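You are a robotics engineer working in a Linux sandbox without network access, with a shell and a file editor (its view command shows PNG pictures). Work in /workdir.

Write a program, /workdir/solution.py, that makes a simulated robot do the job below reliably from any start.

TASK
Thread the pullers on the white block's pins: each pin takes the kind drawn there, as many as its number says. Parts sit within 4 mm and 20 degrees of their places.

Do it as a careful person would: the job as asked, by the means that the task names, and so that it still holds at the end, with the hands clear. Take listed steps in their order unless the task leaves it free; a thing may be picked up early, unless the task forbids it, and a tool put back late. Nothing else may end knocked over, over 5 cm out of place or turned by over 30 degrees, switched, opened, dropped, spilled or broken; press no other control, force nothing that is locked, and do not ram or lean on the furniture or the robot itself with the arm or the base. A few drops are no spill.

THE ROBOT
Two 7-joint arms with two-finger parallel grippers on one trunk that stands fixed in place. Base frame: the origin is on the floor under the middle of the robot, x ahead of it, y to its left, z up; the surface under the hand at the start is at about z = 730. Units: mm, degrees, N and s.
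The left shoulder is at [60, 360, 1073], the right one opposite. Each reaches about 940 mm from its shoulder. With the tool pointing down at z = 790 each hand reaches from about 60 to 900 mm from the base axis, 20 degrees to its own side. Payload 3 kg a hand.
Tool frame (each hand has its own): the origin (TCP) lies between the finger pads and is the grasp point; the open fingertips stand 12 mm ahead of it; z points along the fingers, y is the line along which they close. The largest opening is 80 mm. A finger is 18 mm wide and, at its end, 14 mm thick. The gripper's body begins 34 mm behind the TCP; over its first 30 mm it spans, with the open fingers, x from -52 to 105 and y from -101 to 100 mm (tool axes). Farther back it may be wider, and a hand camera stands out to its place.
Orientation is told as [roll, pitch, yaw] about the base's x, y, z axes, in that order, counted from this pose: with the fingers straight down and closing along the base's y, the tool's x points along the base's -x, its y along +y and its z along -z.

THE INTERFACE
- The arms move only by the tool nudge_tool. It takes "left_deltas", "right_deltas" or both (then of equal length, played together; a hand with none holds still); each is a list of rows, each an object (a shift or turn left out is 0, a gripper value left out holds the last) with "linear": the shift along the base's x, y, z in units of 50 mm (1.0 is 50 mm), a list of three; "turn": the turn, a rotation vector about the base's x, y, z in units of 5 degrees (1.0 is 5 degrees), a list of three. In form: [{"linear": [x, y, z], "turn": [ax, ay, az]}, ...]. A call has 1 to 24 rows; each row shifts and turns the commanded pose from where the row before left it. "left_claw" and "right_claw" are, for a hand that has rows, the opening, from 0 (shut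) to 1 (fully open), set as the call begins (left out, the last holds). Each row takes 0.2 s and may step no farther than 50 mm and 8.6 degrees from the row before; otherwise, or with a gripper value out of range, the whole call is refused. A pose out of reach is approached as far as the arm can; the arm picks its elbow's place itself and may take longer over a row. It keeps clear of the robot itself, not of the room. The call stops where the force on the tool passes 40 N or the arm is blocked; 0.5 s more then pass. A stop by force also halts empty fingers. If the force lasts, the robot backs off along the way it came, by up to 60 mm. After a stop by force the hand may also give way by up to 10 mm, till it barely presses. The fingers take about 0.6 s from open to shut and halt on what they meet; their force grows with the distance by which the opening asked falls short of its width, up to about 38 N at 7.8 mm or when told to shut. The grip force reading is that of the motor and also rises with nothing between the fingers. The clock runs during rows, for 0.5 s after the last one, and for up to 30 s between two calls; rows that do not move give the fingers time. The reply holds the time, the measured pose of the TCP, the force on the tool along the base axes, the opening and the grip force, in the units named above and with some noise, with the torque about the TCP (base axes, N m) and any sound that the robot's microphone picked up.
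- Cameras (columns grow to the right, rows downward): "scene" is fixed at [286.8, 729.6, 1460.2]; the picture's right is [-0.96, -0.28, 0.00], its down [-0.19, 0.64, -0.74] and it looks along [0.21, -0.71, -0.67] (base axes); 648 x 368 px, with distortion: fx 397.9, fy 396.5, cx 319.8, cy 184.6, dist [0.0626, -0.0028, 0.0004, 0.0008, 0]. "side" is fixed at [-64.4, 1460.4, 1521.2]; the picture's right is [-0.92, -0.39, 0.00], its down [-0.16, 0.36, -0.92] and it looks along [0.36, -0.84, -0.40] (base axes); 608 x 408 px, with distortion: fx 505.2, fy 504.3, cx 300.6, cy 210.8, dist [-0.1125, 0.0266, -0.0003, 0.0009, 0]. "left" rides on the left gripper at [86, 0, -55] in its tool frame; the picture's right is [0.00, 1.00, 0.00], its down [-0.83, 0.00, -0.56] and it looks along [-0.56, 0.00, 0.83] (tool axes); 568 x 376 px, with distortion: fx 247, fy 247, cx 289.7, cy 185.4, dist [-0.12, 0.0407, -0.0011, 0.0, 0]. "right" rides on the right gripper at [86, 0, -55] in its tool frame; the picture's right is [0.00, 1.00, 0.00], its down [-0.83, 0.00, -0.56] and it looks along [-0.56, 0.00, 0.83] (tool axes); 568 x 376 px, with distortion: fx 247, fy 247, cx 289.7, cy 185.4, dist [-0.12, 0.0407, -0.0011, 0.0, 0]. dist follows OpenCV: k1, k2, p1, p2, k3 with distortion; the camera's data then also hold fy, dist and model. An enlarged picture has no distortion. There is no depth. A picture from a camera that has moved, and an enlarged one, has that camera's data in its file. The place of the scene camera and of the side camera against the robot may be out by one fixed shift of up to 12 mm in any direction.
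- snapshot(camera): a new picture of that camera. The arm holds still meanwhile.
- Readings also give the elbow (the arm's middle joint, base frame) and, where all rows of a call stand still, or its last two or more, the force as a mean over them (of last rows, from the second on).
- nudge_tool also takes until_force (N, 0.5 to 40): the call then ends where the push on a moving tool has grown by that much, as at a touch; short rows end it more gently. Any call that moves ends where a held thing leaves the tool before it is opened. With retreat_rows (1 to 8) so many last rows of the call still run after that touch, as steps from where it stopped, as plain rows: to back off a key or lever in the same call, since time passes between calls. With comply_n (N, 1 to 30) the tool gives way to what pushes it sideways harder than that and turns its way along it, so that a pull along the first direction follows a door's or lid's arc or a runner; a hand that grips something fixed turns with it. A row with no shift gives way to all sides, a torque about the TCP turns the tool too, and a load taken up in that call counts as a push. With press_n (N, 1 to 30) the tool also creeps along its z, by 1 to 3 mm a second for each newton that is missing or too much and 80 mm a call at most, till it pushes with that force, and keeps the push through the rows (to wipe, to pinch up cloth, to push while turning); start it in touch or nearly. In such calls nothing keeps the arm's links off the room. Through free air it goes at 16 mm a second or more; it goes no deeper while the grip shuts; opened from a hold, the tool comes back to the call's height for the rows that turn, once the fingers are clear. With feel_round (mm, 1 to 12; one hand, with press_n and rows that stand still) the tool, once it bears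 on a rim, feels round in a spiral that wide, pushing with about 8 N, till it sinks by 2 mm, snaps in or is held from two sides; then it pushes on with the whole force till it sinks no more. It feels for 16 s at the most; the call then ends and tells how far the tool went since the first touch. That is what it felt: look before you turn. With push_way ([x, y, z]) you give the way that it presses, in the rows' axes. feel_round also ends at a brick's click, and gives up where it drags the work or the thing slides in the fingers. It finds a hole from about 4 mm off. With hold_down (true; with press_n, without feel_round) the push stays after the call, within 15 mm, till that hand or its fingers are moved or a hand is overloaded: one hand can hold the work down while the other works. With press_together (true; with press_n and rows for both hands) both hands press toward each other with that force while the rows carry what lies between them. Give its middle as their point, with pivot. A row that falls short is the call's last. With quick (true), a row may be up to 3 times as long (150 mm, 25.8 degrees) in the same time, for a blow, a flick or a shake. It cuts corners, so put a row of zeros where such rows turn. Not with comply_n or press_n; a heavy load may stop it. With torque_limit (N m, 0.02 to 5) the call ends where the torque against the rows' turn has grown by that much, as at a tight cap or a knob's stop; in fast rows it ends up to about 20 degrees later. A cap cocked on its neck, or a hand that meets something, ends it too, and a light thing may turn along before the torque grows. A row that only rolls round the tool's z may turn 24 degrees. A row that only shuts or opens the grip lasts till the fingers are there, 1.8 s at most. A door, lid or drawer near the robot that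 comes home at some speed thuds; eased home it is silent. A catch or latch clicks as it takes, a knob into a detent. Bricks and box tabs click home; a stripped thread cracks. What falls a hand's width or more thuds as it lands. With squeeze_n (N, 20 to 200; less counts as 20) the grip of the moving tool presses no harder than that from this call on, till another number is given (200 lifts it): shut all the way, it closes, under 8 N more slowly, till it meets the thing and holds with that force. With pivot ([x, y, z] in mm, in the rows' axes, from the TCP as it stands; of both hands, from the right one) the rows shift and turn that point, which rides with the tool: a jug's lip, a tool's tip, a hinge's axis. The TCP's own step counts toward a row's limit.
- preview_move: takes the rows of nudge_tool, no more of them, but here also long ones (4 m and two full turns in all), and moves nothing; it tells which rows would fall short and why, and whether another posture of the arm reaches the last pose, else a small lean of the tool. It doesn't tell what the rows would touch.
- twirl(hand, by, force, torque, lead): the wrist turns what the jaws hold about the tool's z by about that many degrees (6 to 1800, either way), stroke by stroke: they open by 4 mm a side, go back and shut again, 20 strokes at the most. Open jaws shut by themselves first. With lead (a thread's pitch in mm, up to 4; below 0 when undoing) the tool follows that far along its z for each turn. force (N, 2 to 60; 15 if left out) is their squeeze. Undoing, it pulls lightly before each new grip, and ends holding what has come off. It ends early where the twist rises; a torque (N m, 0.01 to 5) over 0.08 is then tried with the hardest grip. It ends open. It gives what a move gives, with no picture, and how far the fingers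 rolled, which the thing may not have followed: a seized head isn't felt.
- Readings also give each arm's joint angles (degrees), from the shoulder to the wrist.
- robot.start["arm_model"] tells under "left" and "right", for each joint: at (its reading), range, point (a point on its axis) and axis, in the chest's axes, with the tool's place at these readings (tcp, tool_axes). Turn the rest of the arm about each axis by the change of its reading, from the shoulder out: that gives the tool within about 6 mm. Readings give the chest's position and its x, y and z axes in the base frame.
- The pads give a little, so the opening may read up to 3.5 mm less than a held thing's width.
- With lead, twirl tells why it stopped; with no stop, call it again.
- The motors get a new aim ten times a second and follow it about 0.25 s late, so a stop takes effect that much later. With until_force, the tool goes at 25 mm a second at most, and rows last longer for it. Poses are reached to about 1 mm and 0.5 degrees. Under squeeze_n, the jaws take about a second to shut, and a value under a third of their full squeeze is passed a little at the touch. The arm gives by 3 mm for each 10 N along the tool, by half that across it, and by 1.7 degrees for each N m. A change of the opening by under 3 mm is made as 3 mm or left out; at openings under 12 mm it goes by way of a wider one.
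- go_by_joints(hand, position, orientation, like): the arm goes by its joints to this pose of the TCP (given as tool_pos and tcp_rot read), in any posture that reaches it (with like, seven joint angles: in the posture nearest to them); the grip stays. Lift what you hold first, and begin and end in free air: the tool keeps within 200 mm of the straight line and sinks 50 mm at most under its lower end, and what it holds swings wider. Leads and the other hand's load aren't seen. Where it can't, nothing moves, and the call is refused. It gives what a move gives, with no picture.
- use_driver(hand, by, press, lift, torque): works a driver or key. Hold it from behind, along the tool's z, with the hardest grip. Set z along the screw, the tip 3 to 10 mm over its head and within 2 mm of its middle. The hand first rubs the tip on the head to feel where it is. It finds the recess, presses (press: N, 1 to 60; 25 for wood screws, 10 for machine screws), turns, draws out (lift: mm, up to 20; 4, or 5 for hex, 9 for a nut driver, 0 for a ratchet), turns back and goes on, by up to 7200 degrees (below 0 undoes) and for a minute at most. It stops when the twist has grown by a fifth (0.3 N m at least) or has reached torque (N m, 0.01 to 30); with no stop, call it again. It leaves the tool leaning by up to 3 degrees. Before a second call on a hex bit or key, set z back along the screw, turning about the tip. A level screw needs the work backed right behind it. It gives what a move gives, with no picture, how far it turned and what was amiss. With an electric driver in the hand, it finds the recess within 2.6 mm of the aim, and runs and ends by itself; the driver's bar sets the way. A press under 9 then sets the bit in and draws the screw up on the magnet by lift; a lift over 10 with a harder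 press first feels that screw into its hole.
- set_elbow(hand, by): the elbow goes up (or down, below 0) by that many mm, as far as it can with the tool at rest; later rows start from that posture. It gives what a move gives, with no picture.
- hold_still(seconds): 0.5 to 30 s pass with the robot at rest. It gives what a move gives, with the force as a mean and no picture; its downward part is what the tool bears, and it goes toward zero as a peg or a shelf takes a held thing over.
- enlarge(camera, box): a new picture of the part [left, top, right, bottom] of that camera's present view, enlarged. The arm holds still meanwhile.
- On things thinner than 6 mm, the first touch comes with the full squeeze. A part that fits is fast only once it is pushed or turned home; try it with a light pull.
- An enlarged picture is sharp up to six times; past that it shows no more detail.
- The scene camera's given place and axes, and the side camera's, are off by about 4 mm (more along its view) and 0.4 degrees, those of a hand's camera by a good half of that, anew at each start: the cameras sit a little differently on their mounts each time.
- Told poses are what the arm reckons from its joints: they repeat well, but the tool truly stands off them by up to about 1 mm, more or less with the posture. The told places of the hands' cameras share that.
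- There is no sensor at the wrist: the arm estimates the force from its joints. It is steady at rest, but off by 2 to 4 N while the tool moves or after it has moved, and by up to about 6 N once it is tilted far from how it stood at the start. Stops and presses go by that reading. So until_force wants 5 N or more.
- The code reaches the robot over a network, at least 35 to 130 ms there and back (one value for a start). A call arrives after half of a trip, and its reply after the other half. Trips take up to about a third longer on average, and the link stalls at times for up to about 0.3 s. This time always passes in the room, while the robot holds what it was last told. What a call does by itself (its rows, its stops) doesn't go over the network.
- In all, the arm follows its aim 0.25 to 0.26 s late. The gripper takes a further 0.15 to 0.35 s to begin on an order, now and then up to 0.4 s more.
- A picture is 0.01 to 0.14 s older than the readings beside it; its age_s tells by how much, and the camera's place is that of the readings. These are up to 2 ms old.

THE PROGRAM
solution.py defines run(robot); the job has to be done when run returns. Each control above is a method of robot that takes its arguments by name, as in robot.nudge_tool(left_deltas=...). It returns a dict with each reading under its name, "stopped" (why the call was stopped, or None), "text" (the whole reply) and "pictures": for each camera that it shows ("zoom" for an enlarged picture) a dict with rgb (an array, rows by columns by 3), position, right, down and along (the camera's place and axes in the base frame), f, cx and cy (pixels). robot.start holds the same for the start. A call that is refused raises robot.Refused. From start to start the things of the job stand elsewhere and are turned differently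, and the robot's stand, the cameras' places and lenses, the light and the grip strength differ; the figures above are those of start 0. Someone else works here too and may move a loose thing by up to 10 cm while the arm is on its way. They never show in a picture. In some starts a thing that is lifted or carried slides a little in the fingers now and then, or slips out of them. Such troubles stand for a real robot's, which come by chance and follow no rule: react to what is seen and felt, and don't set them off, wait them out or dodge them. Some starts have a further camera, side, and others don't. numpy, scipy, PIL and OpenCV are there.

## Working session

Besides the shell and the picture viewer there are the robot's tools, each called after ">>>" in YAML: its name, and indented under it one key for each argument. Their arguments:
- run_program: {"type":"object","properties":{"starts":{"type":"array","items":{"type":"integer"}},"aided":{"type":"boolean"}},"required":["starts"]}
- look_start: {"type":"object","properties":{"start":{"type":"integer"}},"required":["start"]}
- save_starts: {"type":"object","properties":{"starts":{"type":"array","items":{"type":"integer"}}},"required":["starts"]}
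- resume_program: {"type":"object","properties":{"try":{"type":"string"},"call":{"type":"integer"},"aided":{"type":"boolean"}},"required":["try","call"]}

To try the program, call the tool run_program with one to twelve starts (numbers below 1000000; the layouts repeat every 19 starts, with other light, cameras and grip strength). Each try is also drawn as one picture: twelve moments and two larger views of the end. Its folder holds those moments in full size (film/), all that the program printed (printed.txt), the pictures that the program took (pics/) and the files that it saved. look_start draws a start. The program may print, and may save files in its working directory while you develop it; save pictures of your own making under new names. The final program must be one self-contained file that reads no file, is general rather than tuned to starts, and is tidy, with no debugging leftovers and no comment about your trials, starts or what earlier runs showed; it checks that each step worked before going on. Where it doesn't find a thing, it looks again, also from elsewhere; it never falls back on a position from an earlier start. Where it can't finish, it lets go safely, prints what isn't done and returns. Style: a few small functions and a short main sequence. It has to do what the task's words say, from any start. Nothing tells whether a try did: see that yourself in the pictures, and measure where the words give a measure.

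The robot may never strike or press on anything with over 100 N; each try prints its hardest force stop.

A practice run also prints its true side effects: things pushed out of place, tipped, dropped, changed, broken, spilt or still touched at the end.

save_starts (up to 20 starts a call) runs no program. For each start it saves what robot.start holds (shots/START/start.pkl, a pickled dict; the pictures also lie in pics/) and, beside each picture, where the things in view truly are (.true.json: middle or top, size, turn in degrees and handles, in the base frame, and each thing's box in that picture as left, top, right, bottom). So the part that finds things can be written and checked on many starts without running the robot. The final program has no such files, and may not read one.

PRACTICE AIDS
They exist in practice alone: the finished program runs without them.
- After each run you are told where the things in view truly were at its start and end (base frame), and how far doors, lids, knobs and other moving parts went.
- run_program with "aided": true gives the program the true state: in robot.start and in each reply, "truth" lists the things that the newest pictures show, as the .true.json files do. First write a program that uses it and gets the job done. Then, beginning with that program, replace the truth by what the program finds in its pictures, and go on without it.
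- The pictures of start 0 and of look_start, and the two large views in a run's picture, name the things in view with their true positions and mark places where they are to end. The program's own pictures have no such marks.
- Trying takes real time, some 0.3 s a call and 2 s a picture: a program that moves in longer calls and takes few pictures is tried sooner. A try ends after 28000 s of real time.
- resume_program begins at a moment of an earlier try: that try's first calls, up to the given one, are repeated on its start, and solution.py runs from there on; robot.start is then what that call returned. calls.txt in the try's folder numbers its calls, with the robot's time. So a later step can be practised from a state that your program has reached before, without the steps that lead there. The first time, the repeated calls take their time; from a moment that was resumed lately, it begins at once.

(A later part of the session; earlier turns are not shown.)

>>> run_program:
  starts: [0]
  aided: true

```text
start 0: the program ran to its end; ended at 9 s after 14 calls; force stops 0; side effects: none; picture: runs/002_start0/film.png
truly, at the start (base frame, mm): ribbed bag puller middle [796.0, 181.0, 732.0], turned 72.0 degrees; ribbed bag puller middle [587.0, 251.0, 745.0], turned -58.0 degrees; ribbed bag puller middle [742.0, -475.0, 745.0], turned -176.0 degrees; ribbed bag puller middle [473.0, 362.0, 732.0], turned 2.0 degrees; ribbed bag puller middle [425.0, -321.0, 732.0], turned -80.0 degrees; ribbed bag puller middle [767.0, -110.0, 741.0], turned 85.0 degrees; ribbed bag puller middle [749.0, 150.0, 745.0], turned -66.0 degrees; ribbed bag puller middle [681.0, -400.0, 745.0], turned -88.0 degrees; teardrop bag puller middle [498.0, -20.0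, 741.0], turned -149.0 degrees; teardrop bag puller middle [505.0, -337.0, 745.0], turned -125.0 degrees; teardrop bag puller middle [673.0, -458.0, 745.0], turned -77.0 degrees; teardrop bag puller middle [715.0, 365.0, 738.0], turned 73.0 degrees; teardrop bag puller middle [488.0, 44.0, 741.0], turned -161.0 degrees; teardrop bag puller middle [629.0, 300.0, 745.0], turned -6.0 degrees; long bag puller middle [727.0, -329.0, 745.0], turned 82.0 degrees; long bag puller middle [532.0, -421.0, 745.0], turned 84.0 degrees
truly, at the end (base frame, mm): ribbed bag puller middle [796.0, 181.0, 732.0], turned 72.0 degrees; ribbed bag puller middle [587.0, 251.0, 745.0], turned -58.0 degrees; ribbed bag puller middle [473.0, 362.0, 732.0], turned 2.0 degrees; ribbed bag puller middle [425.0, -321.0, 732.0], turned -80.0 degrees; ribbed bag puller middle [767.0, -110.0, 741.0], turned 85.0 degrees; ribbed bag puller middle [749.0, 150.0, 745.0], turned -66.0 degrees; teardrop bag puller middle [498.0, -20.0, 741.0], turned -149.0 degrees; teardrop bag puller middle [505.0, -337.0, 745.0], turned -125.0 degrees; teardrop bag puller middle [715.0, 365.0, 738.0], turned 73.0 degrees; teardrop bag puller middle [488.0, 44.0, 741.0], turned -161.0 degrees; teardrop bag puller middle [629.0, 300.0, 745.0], turned -6.0 degrees; long bag puller middle [727.0, -329.0, 745.0], turned 82.0 degrees; long bag puller middle [532.0, -421.0, 745.0], turned 84.0 degrees; long bag puller middle [483.0, 271.0, 745.0], turned 90.0 degrees; long bag puller middle [731.0, 288.0, 745.0], turned 174.0 degrees; long bag puller middle [498.0, -220.0, 741.0], turned 162.0 degrees
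t_tool_pos: [639.8, 299.9, 1000.3]
left_tcp_rot: [0.0, 0.0, 0.0]
left_force: [-0.4, -0.5, 1.3]
left_moment: [-0.03, -0.05, 0.14]
left_finger_gap: 80.0
left_finger_force: 0.1
left_joint angles: [3.6, 10.2, 2.4, 116.3, -0.5, 53.5, 6.3]
left_elbow: [196.9, 347.9, 1368.9]
right_tool_pos: [726.0, -41.9, 911.1]
right_tcp_rot: [-0.1, 18.9, 0.0]
right_force: [-0.7, -0.1, -0.9]
right_moment: [-0.11, -0.18, -0.08]
right_finger_gap: 80.0
right_finger_force: 0.1
right_joint angles: [19.7, 66.7, 10.7, 34.3, -2.0, 96.6, 25.5]
right_elbow: [358.0, -237.1, 1123.0]
right hand out of reach, approached as far as the arm can: row 9 (row 9: the arm is stretched; short by 10.0 mm and 8.0 degrees)
right joints allow a turn about the tool's z of: [100.0, -240.0]
chest position: [-0.0, -0.0, 1072.9]
chest axes: [[1.0, 0.0, 0.0], [0.0, 1.0, 0.0001], [0.0, -0.0001, 1.0]]
[] ['stopped', 'text', 'time_s', 'left_tool_pos', 'left_tcp_rot', 'left_force', 'left_moment', 'left_finger_gap', 'left_finger_force', 'left_joint angles', 'left_elbow', 'right_tool_pos', 'right_tcp_rot', 'right_force', 'right_moment', 'right_finger_gap', 'right_finger_force', 'right_joint angles', 'right_elbow', 'right hand out of reach, approached as far as the arm can', "right joints allow a turn about the tool's z of", 'chest position', 'chest axes', 'truth', 'pictures']
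time_s: 9.2
left_tool_pos: [639.5, 299.9, 1000.2]
left_tcp_rot: [0.0, 0.0, 0.0]
left_force: [-0.3, 0.2, 0.6]
left_moment: [-0.09, -0.16, 0.12]
left_finger_gap: 80.0
left_finger_force: 0.0
left_joint angles: [3.6, 10.2, 2.4, 116.3, -0.5, 53.5, 6.3]
left_elbow: [196.9, 347.9, 1368.9]
right_tool_pos: [639.9, -40.2, 841.1]
right_tcp_rot: [0.0, 0.0, -0.1]
right_force: [-0.5, 1.3, -1.2]
right_moment: [-0.05, -0.12, 0.0]
right_finger_gap: 16.6
right_finger_force: 0.0
right_joint angles: [21.0, 37.1, 8.6, 101.0, -7.6, 42.5, 33.7]
right_elbow: [294.2, -257.0, 1276.0]
right joints allow a turn about the tool's z of: [120.0, -270.0]
chest position: [-0.1, 0.1, 1072.9]
chest axes: [[1.0, -0.0001, 0.0], [0.0001, 1.0, -0.0001], [0.0, 0.0001, 1.0]]
[] ['stopped', 'text', 'time_s', 'left_tool_pos', 'left_tcp_rot', 'left_force', 'left_moment', 'left_finger_gap', 'left_finger_force', 'left_joint angles', 'left_elbow', 'right_tool_pos', 'right_tcp_rot', 'right_force', 'right_moment', 'right_finger_gap', 'right_finger_force', 'right_joint angles', 'right_elbow', "right joints allow a turn about the tool's z of", 'chest position', 'chest axes', 'truth', 'pictures']
```

```bash
cd /workdir; ls -R runs/002_start0; cat runs/002_start0/calls.txt; grep -n "zoom\|position" runs/002_start0/printed.txt | cut -c1-700 | grep -v "^.*chest position: " | head
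```

```text
runs/002_start0:
calls.txt
film
film.png
pics
printed.txt
solution.py

runs/002_start0/film:
00_0s.png
01_0s.png
02_0s.png
03_7s.png
04_7s.png
05_7s.png
06_7s.png
07_7s.png
08_7s.png
09_9s.png
10_9s.png
11_9s.png

runs/002_start0/pics:
000_left.json
000_left.png
000_right.json
000_right.png
000_scene.json
000_scene.png
000_side.json
000_side.png
003_right.json
003_right.png
004_zoom.json
004_zoom.png
006_right.json
006_right.png
007_zoom.json
007_zoom.png
010_right.json
010_right.png
011_zoom.json
011_zoom.png
012_zoom.json
012_zoom.png
014_right.json
014_right.png
015_zoom.json
015_zoom.png
1 1.0 s nudge_tool
2 2.7 s nudge_tool
3 2.8 s snapshot
4 2.9 s enlarge
5 4.7 s nudge_tool
6 4.8 s snapshot
7 4.8 s enlarge
8 7.3 s nudge_tool
9 7.4 s snapshot
10 7.5 s enlarge
11 7.5 s enlarge
12 9.2 s nudge_tool
13 9.3 s snapshot
14 9.4 s enlarge
22:[] ['stopped', 'text', 'time_s', 'left_tool_pos', 'left_tcp_rot', 'left_force', 'left_moment', 'left_finger_gap', 'left_finger_force', 'left_joint angles', 'left_elbow', 'right_tool_pos', 'right_tcp_rot', 'right_force', 'right_moment', 'right_finger_gap', 'right_finger_force', 'right_joint angles', 'right_elbow', "left joints allow a turn about the tool's z of", 'chest position', 'chest axes', 'truth', 'pictures']
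43:[] ['stopped', 'text', 'time_s', 'left_tool_pos', 'left_tcp_rot', 'left_force', 'left_moment', 'left_finger_gap', 'left_finger_force', 'left_joint angles', 'left_elbow', 'right_tool_pos', 'right_tcp_rot', 'right_force', 'right_moment', 'right_finger_gap', 'right_finger_force', 'right_joint angles', 'right_elbow', "right joints allow a turn about the tool's z of", 'chest position', 'chest axes', 'truth', 'pictures']
45:1.74 times; it has an f, cx and cy of its own {'position': array([554.7, -39.4, 954.8]), 'right': array([-1.9e-03,  1.0e+00,  9.0e-04]), 'down': array([0.8274, 0.0012, 0.5617]), 'along': array([ 0.5617,  0.0018, -0.8274]), 'f': 429.0, 'cx': 283.3, 'cy': 349.7, 'age_s': 0.104} (377, 568, 3)
66:[] ['stopped', 'text', 'time_s', 'left_tool_pos', 'left_tcp_rot', 'left_force', 'left_moment', 'left_finger_gap', 'left_finger_force', 'left_joint angles', 'left_elbow', 'right_tool_pos', 'right_tcp_rot', 'right_force', 'right_moment', 'right_finger_gap', 'right_finger_force', 'right_joint angles', 'right_elbow', "right joints allow a turn about the tool's z of", 'chest position', 'chest axes', 'truth', 'pictures']
88:[] ['stopped', 'text', 'time_s', 'left_tool_pos', 'left_tcp_rot', 'left_force', 'left_moment', 'left_finger_gap', 'left_finger_force', 'left_joint angles', 'left_elbow', 'right_tool_pos', 'right_tcp_rot', 'right_force', 'right_moment', 'right_finger_gap', 'right_finger_force', 'right_joint angles', 'right_elbow', 'right hand out of reach, approached as far as the arm can', "right joints allow a turn about the tool's z of", 'chest position', 'chest axes', 'truth', 'pictures']
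109:[] ['stopped', 'text', 'time_s', 'left_tool_pos', 'left_tcp_rot', 'left_force', 'left_moment', 'left_finger_gap', 'left_finger_force', 'left_joint angles', 'left_elbow', 'right_tool_pos', 'right_tcp_rot', 'right_force', 'right_moment', 'right_finger_gap', 'right_finger_force', 'right_joint angles', 'right_elbow', "right joints allow a turn about the tool's z of", 'chest position', 'chest axes', 'truth', 'pictures']
```

View /workdir/runs/002_start0/film.png

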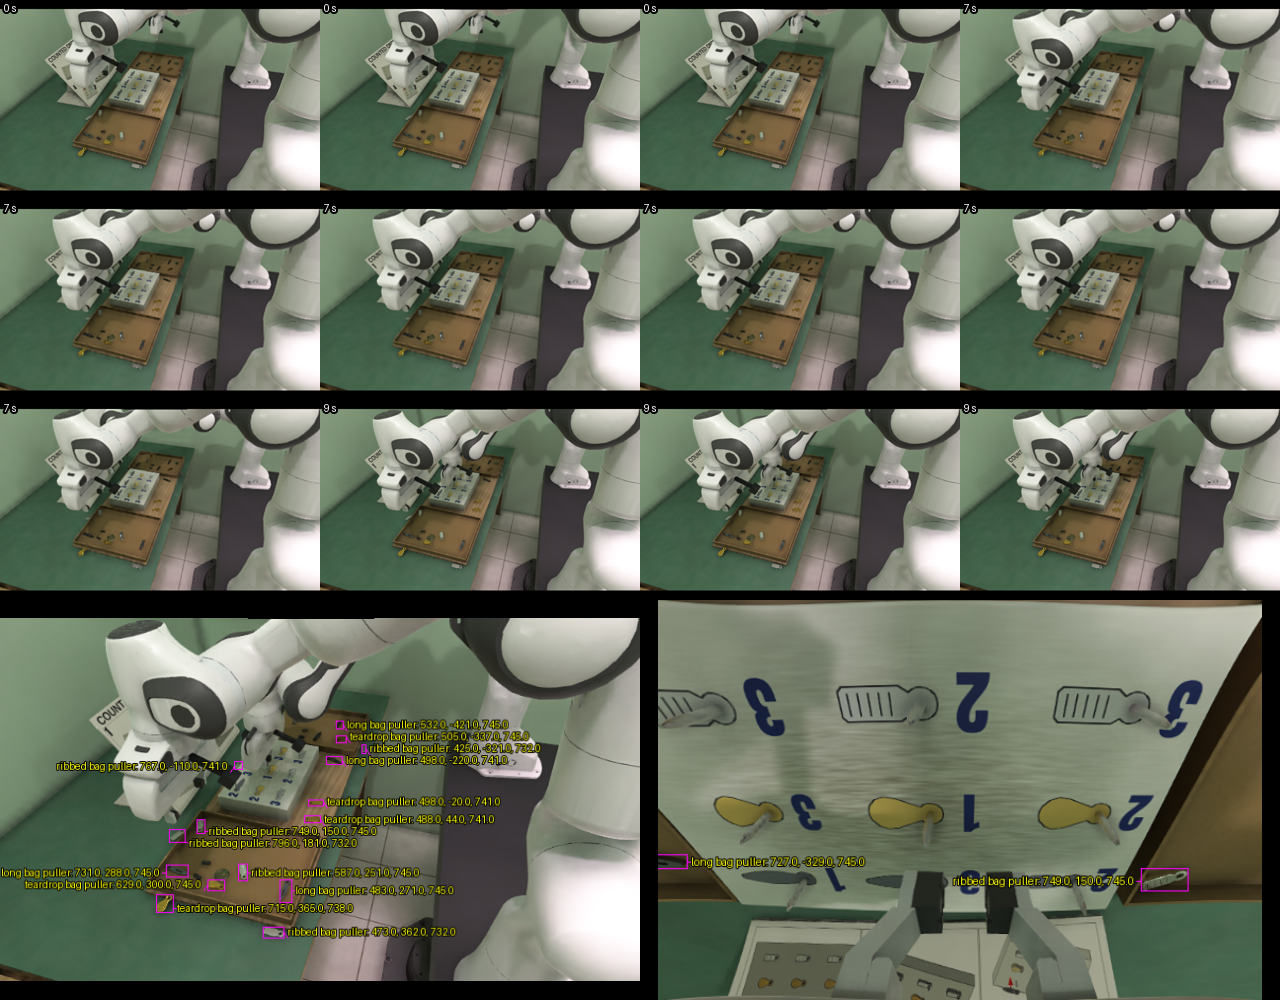

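```bash
cd /workdir/runs/002_start0/pics; python3 -c "
import cv2,numpy as np
fs=['003_right','004_zoom','006_right','007_zoom','010_right','011_zoom','012_zoom','015_zoom']
ims=[]
for f in fs:
    im=cv2.imread(f+'.png'); print(f,im.shape); c=np.zeros((400,600,3),np.uint8); c[:im.shape[0],:im.shape[1]]=im[:400,:600]; ims.append(c)
cv2.imwrite('/workdir/v/a.png',np.vstack([np.hstack(ims[i:i+2]) for i in (0,2,4,6)]))
"; cat 004_zoom.json 012_zoom.json 003_right.json; sed -n 44,46p ../printed.txt | cut -c1-600
```

```text
003_right (376, 568, 3)
004_zoom (377, 568, 3)
006_right (376, 568, 3)
007_zoom (377, 568, 3)
010_right (376, 568, 3)
011_zoom (377, 568, 3)
012_zoom (377, 568, 3)
015_zoom (377, 568, 3)
{"position": [554.7, -39.4, 954.8], "right": [-0.0019, 1.0, 0.0009], "down": [0.8274, 0.0012, 0.5617], "along": [0.5617, 0.0018, -0.8274], "f": 429.0, "cx": 283.3, "cy": 349.7, "age_s": 0.104}{"position": [663.6, -41.8, 990.8], "right": [-0.0016, 1.0, -0.001], "down": [0.9646, 0.0018, 0.2637], "along": [0.2637, -0.0006, -0.9646], "f": 1318.0, "cx": 282.2, "cy": 190.1, "age_s": 0.072}{"position": [555.0, -39.4, 955.2], "right": [-0.0012, 1.0, -0.0002], "down": [0.8275, 0.0012, 0.5615], "along": [0.5615, 0.0005, -0.8275], "f": 247.0, "cx": 289.7, "cy": 185.4, "fy": 247.0, "dist": [-0.12, 0.0407, -0.0011, 0.0, 0], "model": "radial", "age_s": 0.097}taken ['stopped', 'text', 'taken', 'truth', 'pictures'] [{'name': 'ribbed bag puller', 'centre': [796.0, 181.0, 732.0], 'size': [42.0, 15.0, 5.0], 'yaw': 72.0, 'tilt': 0, 'foot_top_z': [730.0, 735.0]}, {'name': 'ribbed bag puller', 'centre': [587.0, 251.0, 745.0], 'size': [42.0, 15.0, 5.0], 'yaw': -58.0, 'tilt': 0, 'foot_top_z': [743.0, 748.0]}, {'name': 'ribbed bag puller', 'centre': [742.0, -475.0, 745.0], 'size': [42.0, 15.0, 5.0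], 'yaw': -176.0, 'tilt': 0, 'foot_top_z': [743.0, 748.0]}, {'name': 'ribbed bag puller', 'centre': [473.0, 362.0, 732.0], 'size': [42.0, 15.0, 5.0], 'yaw': 2.0, 't
1.74 times; it has an f, cx and cy of its own {'position': array([554.7, -39.4, 954.8]), 'right': array([-1.9e-03,  1.0e+00,  9.0e-04]), 'down': array([0.8274, 0.0012, 0.5617]), 'along': array([ 0.5617,  0.0018, -0.8274]), 'f': 429.0, 'cx': 283.3, 'cy': 349.7, 'age_s': 0.104} (377, 568, 3)
time_s: 4.7
```

View /workdir/v/a.png

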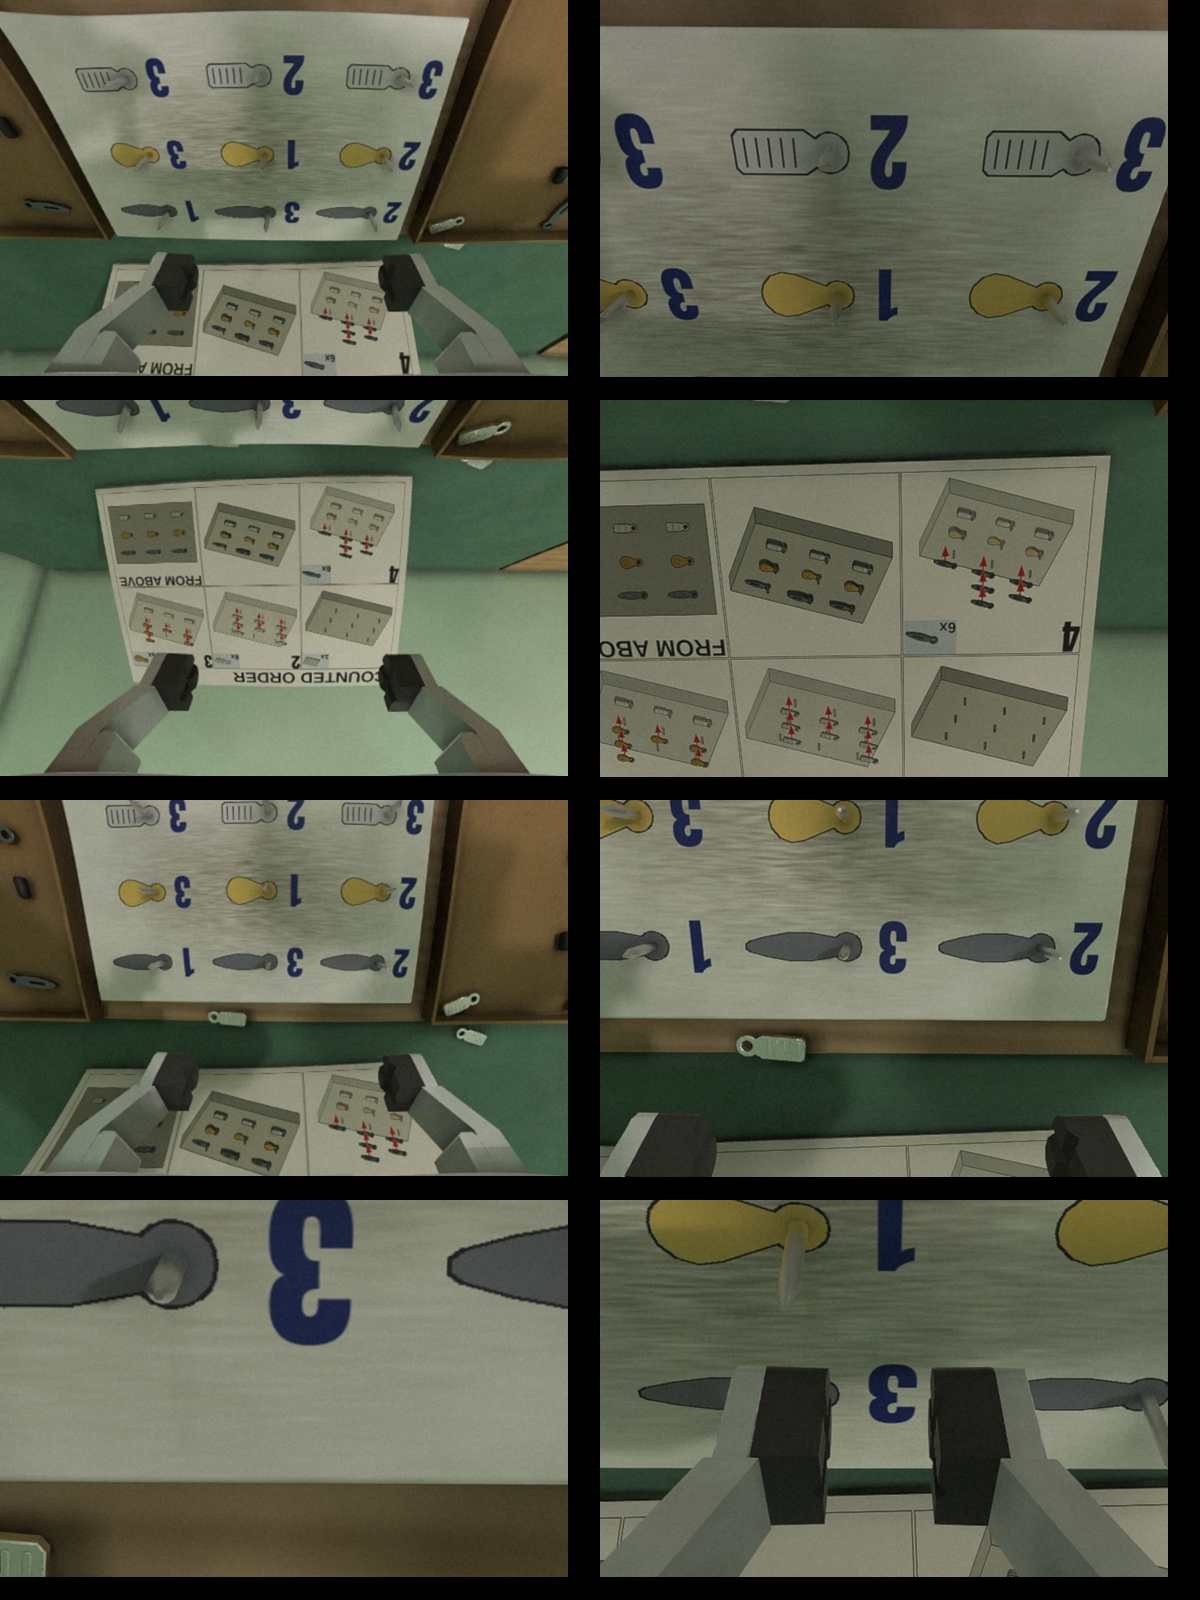

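```bash
cd /workdir; mkdir -p dev; cat > dev/head.py <<'EOF'
import numpy as np, pickle, json, time
from scipy.spatial.transform import Rotation as Rot
LOG=[]
def pose(r,h):
    return np.array(r[h+'_tool_pos']), Rot.from_euler('xyz',r[h+'_tcp_rot'],degrees=True)
class B:
    def __init__(s,robot): s.robot=robot; s.r=robot.start
    def go(s,h,p,rpy,**kw):
        p0,R0=pose(s.r,h)
        d=np.array(p)-p0; w=(Rot.from_euler('xyz',rpy,degrees=True)*R0.inv()).as_rotvec(degrees=True)
        n=int(max(1,np.ceil(np.linalg.norm(d)/45),np.ceil(np.linalg.norm(w)/8)))
        rows=[{'linear':list(d/n/50),'turn':list(w/n/5)}]*n
        s.r=s.robot.nudge_tool(**{h+'_deltas':rows},**kw)
        r=s.r
        print(h,p,rpy,'->',r[h+'_tool_pos'],r[h+'_tcp_rot'],r[h+'_force'],r[h+'_finger_gap'],r[h+'_finger_force'],r[h+'_joint angles'],r['stopped'],[l for l in r['text'].split('\n') if 'reach' in l or 'allow' in l])
        return r
    def snap(s,cam,tag=''):
        a=s.robot.snapshot(camera=cam); p=a['pictures'][cam]
        LOG.append(dict(tag=tag,cam=cam,pic=p,r={k:v for k,v in s.r.items() if k not in('pictures','truth')},truth=a.get('truth')))
        return p
    def zoom(s,cam,box,tag=''):
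        a=s.robot.enlarge(camera=cam,box=[int(x) for x in box]); p=a['pictures']['zoom']
        LOG.append(dict(tag=tag,cam=cam,pic=p,r={k:v for k,v in s.r.items() if k not in('pictures','truth')},truth=a.get('truth')))
        return p
    def zoom_at(s,h,P,half_mm,tag=''):
        p,R=pose(s.r,h); M=R.as_matrix()@np.diag([-1,1,-1])
        c=p+M@[86,0,-55]; ax=np.array([M@[0,1,0],M@[-.827,0,-.562],M@[-.562,0,.827]])
        q=ax@(np.array(P)-c); x=q[:2]/q[2]; r2=x@x; x=x*(1-.12*r2+.04*r2*r2)
        u=x*247+[289.7,185.4]; w=half_mm/q[2]*247
        return s.zoom(h,[max(0,u[0]-w),max(0,u[1]-w*.66),min(568,u[0]+w),min(376,u[1]+w*.66)],tag)
    def down_on(s,h,P,dist,yaw=0,pitch=34.2):
        R=Rot.from_euler('xyz',[0,pitch,yaw],degrees=True); M=R.as_matrix()@np.diag([-1,1,-1])
        c=np.array(P)-dist*(M@[-.562,0,.827])
        return s.go(h,list(np.round(c-M@[86,0,-55],1)),[0,pitch,yaw])
    def save(s): pickle.dump(LOG,open('log.pkl','wb'))
EOF
cat dev/head.py > solution.py; cat >> solution.py <<'EOF'
def run(robot):
    b=B(robot)
    # start 1
    b.go('right',[500,-350,1000],[0,0,0])
    for name,P in [('rib',[455,130,748]),('tear',[527,167,748]),('long',[383,221,748])]:
        b.down_on('left',P,140); b.snap('left',name); b.zoom_at('left',P,45,name)
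        b.down_on('left',P,140,pitch=0); b.zoom_at('left',P,45,name+'_obl')
    b.go('left',[520,60,950],[0,0,0])
    b.go('left',[540,-60,880],[0,0,0]); b.snap('left','blk')
    b.down_on('left',[540,-90,775],220); b.snap('left','blk')
    for i in range(2):
        for j in range(2):
            b.zoom('left',[130+150*i,70+110*j,300+150*i,183+110*j],'blkz')
    b.down_on('left',[540,-90,775],130,pitch=0,yaw=-90); b.snap('left','blk2'); b.zoom_at('left',[540,-70,785],40,'pin')
    b.go('left',[560,-60,860],[0,-30,0]); b.snap('left','blk3'); b.zoom_at('left',[595,-70,785],40,'pin')
    b.go('left',[640,-80,960],[0,-30,0]); b.snap('left','card'); 
    b.zoom('left',[140,60,440,260],'card')
    b.go('left',[480,-50,980],[0,0,-90])
    b.go('right',[480,-330,940],[0,0,0],right_claw=0.3)
    b.go('left',[480,-80,950],[0,-50,-90]); b.snap('left','hand');b.zoom_at('left',[480,-330,980],150,'hand')
    b.go('right',[480,-330,940],[0,0,90]); b.snap('left','hand');b.zoom_at('left',[480,-330,980],150,'hand')
    b.save()
EOF
```

```text
(no output)
```

>>> run_program:
  starts: [1]
  aided: true

```text
start 1: the program ran to its end; ended at 40 s after 42 calls; force stops 0; side effects: none; picture: runs/003_start1/film.png
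truly, at the start (base frame, mm): ribbed bag puller middle [811.0, 184.0, 732.0], turned 56.0 degrees; ribbed bag puller middle [385.0, -58.0, 741.0], turned -44.0 degrees; ribbed bag puller middle [537.0, -497.0, 745.0], turned 91.0 degrees; ribbed bag puller middle [455.0, 130.0, 745.0], turned 128.0 degrees; ribbed bag puller middle [432.0, -362.0, 745.0], turned 144.0 degrees; ribbed bag puller middle [664.0, -294.0, 741.0], turned 175.0 degrees; ribbed bag puller middle [737.0, 179.0, 732.0], turned -162.0 degrees; ribbed bag puller middle [663.0, -200.0, 741.0], turned 110.0 degrees; teardrop bag puller middle [374.0, 78.0, 745.0], turned 4.0 degrees; teardrop bag puller middle [367.0, -514.0, 745.0], turned 161.0 degrees; teardrop bag puller middle [708.0, -376.0, 732.0], turned 150.0 degrees; teardrop bag puller middle [527.0, 167.0, 745.0], turned 131.0 degrees; teardrop bag puller middle [455.0, 312.0, 732.0], turned 1.0 degrees; teardrop bag puller middle [396.0, -177.0, 741.0], turned -110.0 degrees; long bag puller middle [627.0, -379.0, 745.0], turned 82.0 degrees; long bag puller middle [432.0, -471.0, 745.0], turned 84.0 degrees
truly, at the end (base frame, mm): ribbed bag puller middle [811.0, 184.0, 732.0], turned 56.0 degrees; ribbed bag puller middle [385.0, -58.0, 741.0], turned -44.0 degrees; ribbed bag puller middle [537.0, -497.0, 745.0], turned 91.0 degrees; ribbed bag puller middle [455.0, 130.0, 745.0], turned 128.0 degrees; ribbed bag puller middle [432.0, -362.0, 745.0], turned 144.0 degrees; ribbed bag puller middle [664.0, -294.0, 741.0], turned 175.0 degrees; ribbed bag puller middle [737.0, 179.0, 732.0], turned -162.0 degrees; ribbed bag puller middle [663.0, -200.0, 741.0], turned 110.0 degrees; teardrop bag puller middle [374.0,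 78.0, 745.0], turned 4.0 degrees; teardrop bag puller middle [367.0, -514.0, 745.0], turned 161.0 degrees; teardrop bag puller middle [708.0, -376.0, 732.0], turned 150.0 degrees; teardrop bag puller middle [527.0, 167.0, 745.0], turned 131.0 degrees; teardrop bag puller middle [455.0, 312.0, 732.0], turned 1.0 degrees; teardrop bag puller middle [396.0, -177.0, 741.0], turned -110.0 degrees; long bag puller middle [627.0, -379.0, 745.0], turned 82.0 degrees; long bag puller middle [432.0, -471.0, 745.0], turned 84.0 degrees
(221.0), np.float64(808.8)] [0, 0, 0] -> [390.6, 220.9, 808.2] [0.2, 0.0, 0.3] [0.9, 1.0, -0.9] 79.9 0.1 [14.2, 6.7, 7.3, 162.6, -5.3, 10.8, 27.0] None ["left joints allow a turn about the tool's z of: [280.0, -100.0]"]
left [520, 60, 950] [0, 0, 0] -> [519.8, 60.7, 949.8] [0.3, 0.2, -0.1] [-1.0, 0.7, 0.5] 79.9 0.1 [20.0, 9.6, 13.3, 125.8, -3.3, 45.2, 35.3] None ["left joints allow a turn about the tool's z of: [250.0, -80.0]"]
left [540, -60, 880] [0, 0, 0] -> [540.5, -60.8, 879.8] [-0.1, 0.0, 0.0] [0.5, 2.3, 0.2] 79.9 0.1 [28.8, 30.0, 13.3, 107.2, -9.5, 43.8, 47.2] None ["left joints allow a turn about the tool's z of: [280.0, -110.0]"]
left [np.float64(580.2), np.float64(-90.0), np.float64(901.1)] [0, 34.2, 0] -> [579.7, -88.7, 901.3] [-0.3, 34.2, 0.1] [-0.4, 0.4, 0.8] 79.9 0.1 [25.1, 59.0, 18.8, 53.4, 5.0, 96.2, 38.5] None ["left joints allow a turn about the tool's z of: [260.0, -90.0]"]
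left [np.float64(540.0), np.float64(-102.9), np.float64(827.5)] [0, 0, -90] -> [540.4, -103.5, 828.3] [0.4, -0.1, -90.3] [-0.3, 1.3, 0.1] 79.9 0.1 [20.4, 42.6, 26.5, 98.8, -25.9, 44.4, -30.7] None ["left joints allow a turn about the tool's z of: [190.0, -190.0]"]
left [560, -60, 860] [0, -30, 0] -> [559.7, -60.5, 859.7] [-0.7, -29.9, 0.4] [0.0, 1.6, -0.6] 79.9 0.1 [59.7, 31.4, -20.9, 117.0, -40.2, 14.0, 81.5] None ["left joints allow a turn about the tool's z of: [310.0, -110.0]"]
left [640, -80, 960] [0, -30, 0] -> [640.2, -81.2, 959.1] [0.4, -30.0, -0.3] [-1.0, 2.0, -0.5] 79.9 0.0 [49.1, 30.1, -11.7, 101.3, -28.3, 28.8, 62.5] None ["left joints allow a turn about the tool's z of: [290.0, -110.0]"]
left [480, -50, 980] [0, 0, -90] -> [479.3, -48.9, 980.2] [-0.3, 0.1, -89.8] [0.4, -0.1, 0.2] 79.9 0.0 [25.0, 13.1, 20.1, 116.5, -5.5, 51.6, -41.8] None ["left joints allow a turn about the tool's z of: [170.0, -160.0]"]
right [480, -330, 940] [0, 0, 0] -> [480.1, -329.6, 940.0] [0.0, 0.2, 0.0] [-0.1, 0.1, 0.8] 24.1 0.1 [2.8, -9.1, 1.3, 150.9, 0.3, 38.4, 3.9] None ["right joints allow a turn about the tool's z of: [120.0, -220.0]"]
left [480, -80, 950] [0, -50, -90] -> [478.9, -80.9, 951.0] [0.9, -50.0, -90.5] [-0.8, 1.1, 1.9] 79.9 0.0 [-1.2, 19.1, 46.6, 126.7, 79.1, 22.7, -121.6] None ["left joints allow a turn about the tool's z of: [190.0, -240.0]"]
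right [480, -330, 940] [0, 0, 90] -> [479.9, -330.0, 939.9] [0.1, -0.1, 90.2] [1.1, 0.1, -0.2] 24.1 0.0 [10.8, -9.2, -6.9, 151.0, -1.7, 38.3, -84.9] None ["right joints allow a turn about the tool's z of: [210.0, -130.0]"]
```

```bash
cd /workdir; cat > dev/sheet.py <<'EOF'
import cv2,numpy as np,pickle,sys
def sheet(ims,out,cols=2,labels=None,size=(568,377)):
    cs=[]
    for i,im in enumerate(ims):
        c=np.zeros((size[1],size[0],3),np.uint8)
        if im.ndim==2: im=np.dstack([im]*3)
        s=min(size[0]/im.shape[1],size[1]/im.shape[0])
        if abs(s-1)>0.01: im=cv2.resize(im,None,fx=s,fy=s,interpolation=cv2.INTER_AREA if s<1 else cv2.INTER_CUBIC)
        im=im[:size[1],:size[0]]
        c[:im.shape[0],:im.shape[1]]=im[...,::-1]
        cv2.putText(c,str(labels[i] if labels else i),(4,16),0,0.55,(0,255,255),1)
        cs.append(c)
    while len(cs)%cols: cs.append(cs[0]*0)
    cv2.imwrite(out,np.vstack([np.hstack(cs[i:i+cols]) for i in range(0,len(cs),cols)]))
if __name__=='__main__':
    L=pickle.load(open(sys.argv[1]+'/log.pkl','rb'))
    idx=eval(sys.argv[2]) if len(sys.argv)>2 else range(len(L))
    idx=[i for i in idx if i<len(L)]
    sheet([L[i]['pic']['rgb'] for i in idx],'/workdir/v/a.png',int(sys.argv[3]) if len(sys.argv)>3 else 3,[f"{i} {L[i]['tag']}" for i in idx])
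    print(len(L))
EOF
ls runs/003_start1; python3 dev/sheet.py runs/003_start1 "range(12)"; cp v/a.png v/b.png;  python3 dev/sheet.py runs/003_start1 "range(12,30)"
```

```text
calls.txt
film
film.png
log.pkl
pics
printed.txt
solution.py
25
25
```

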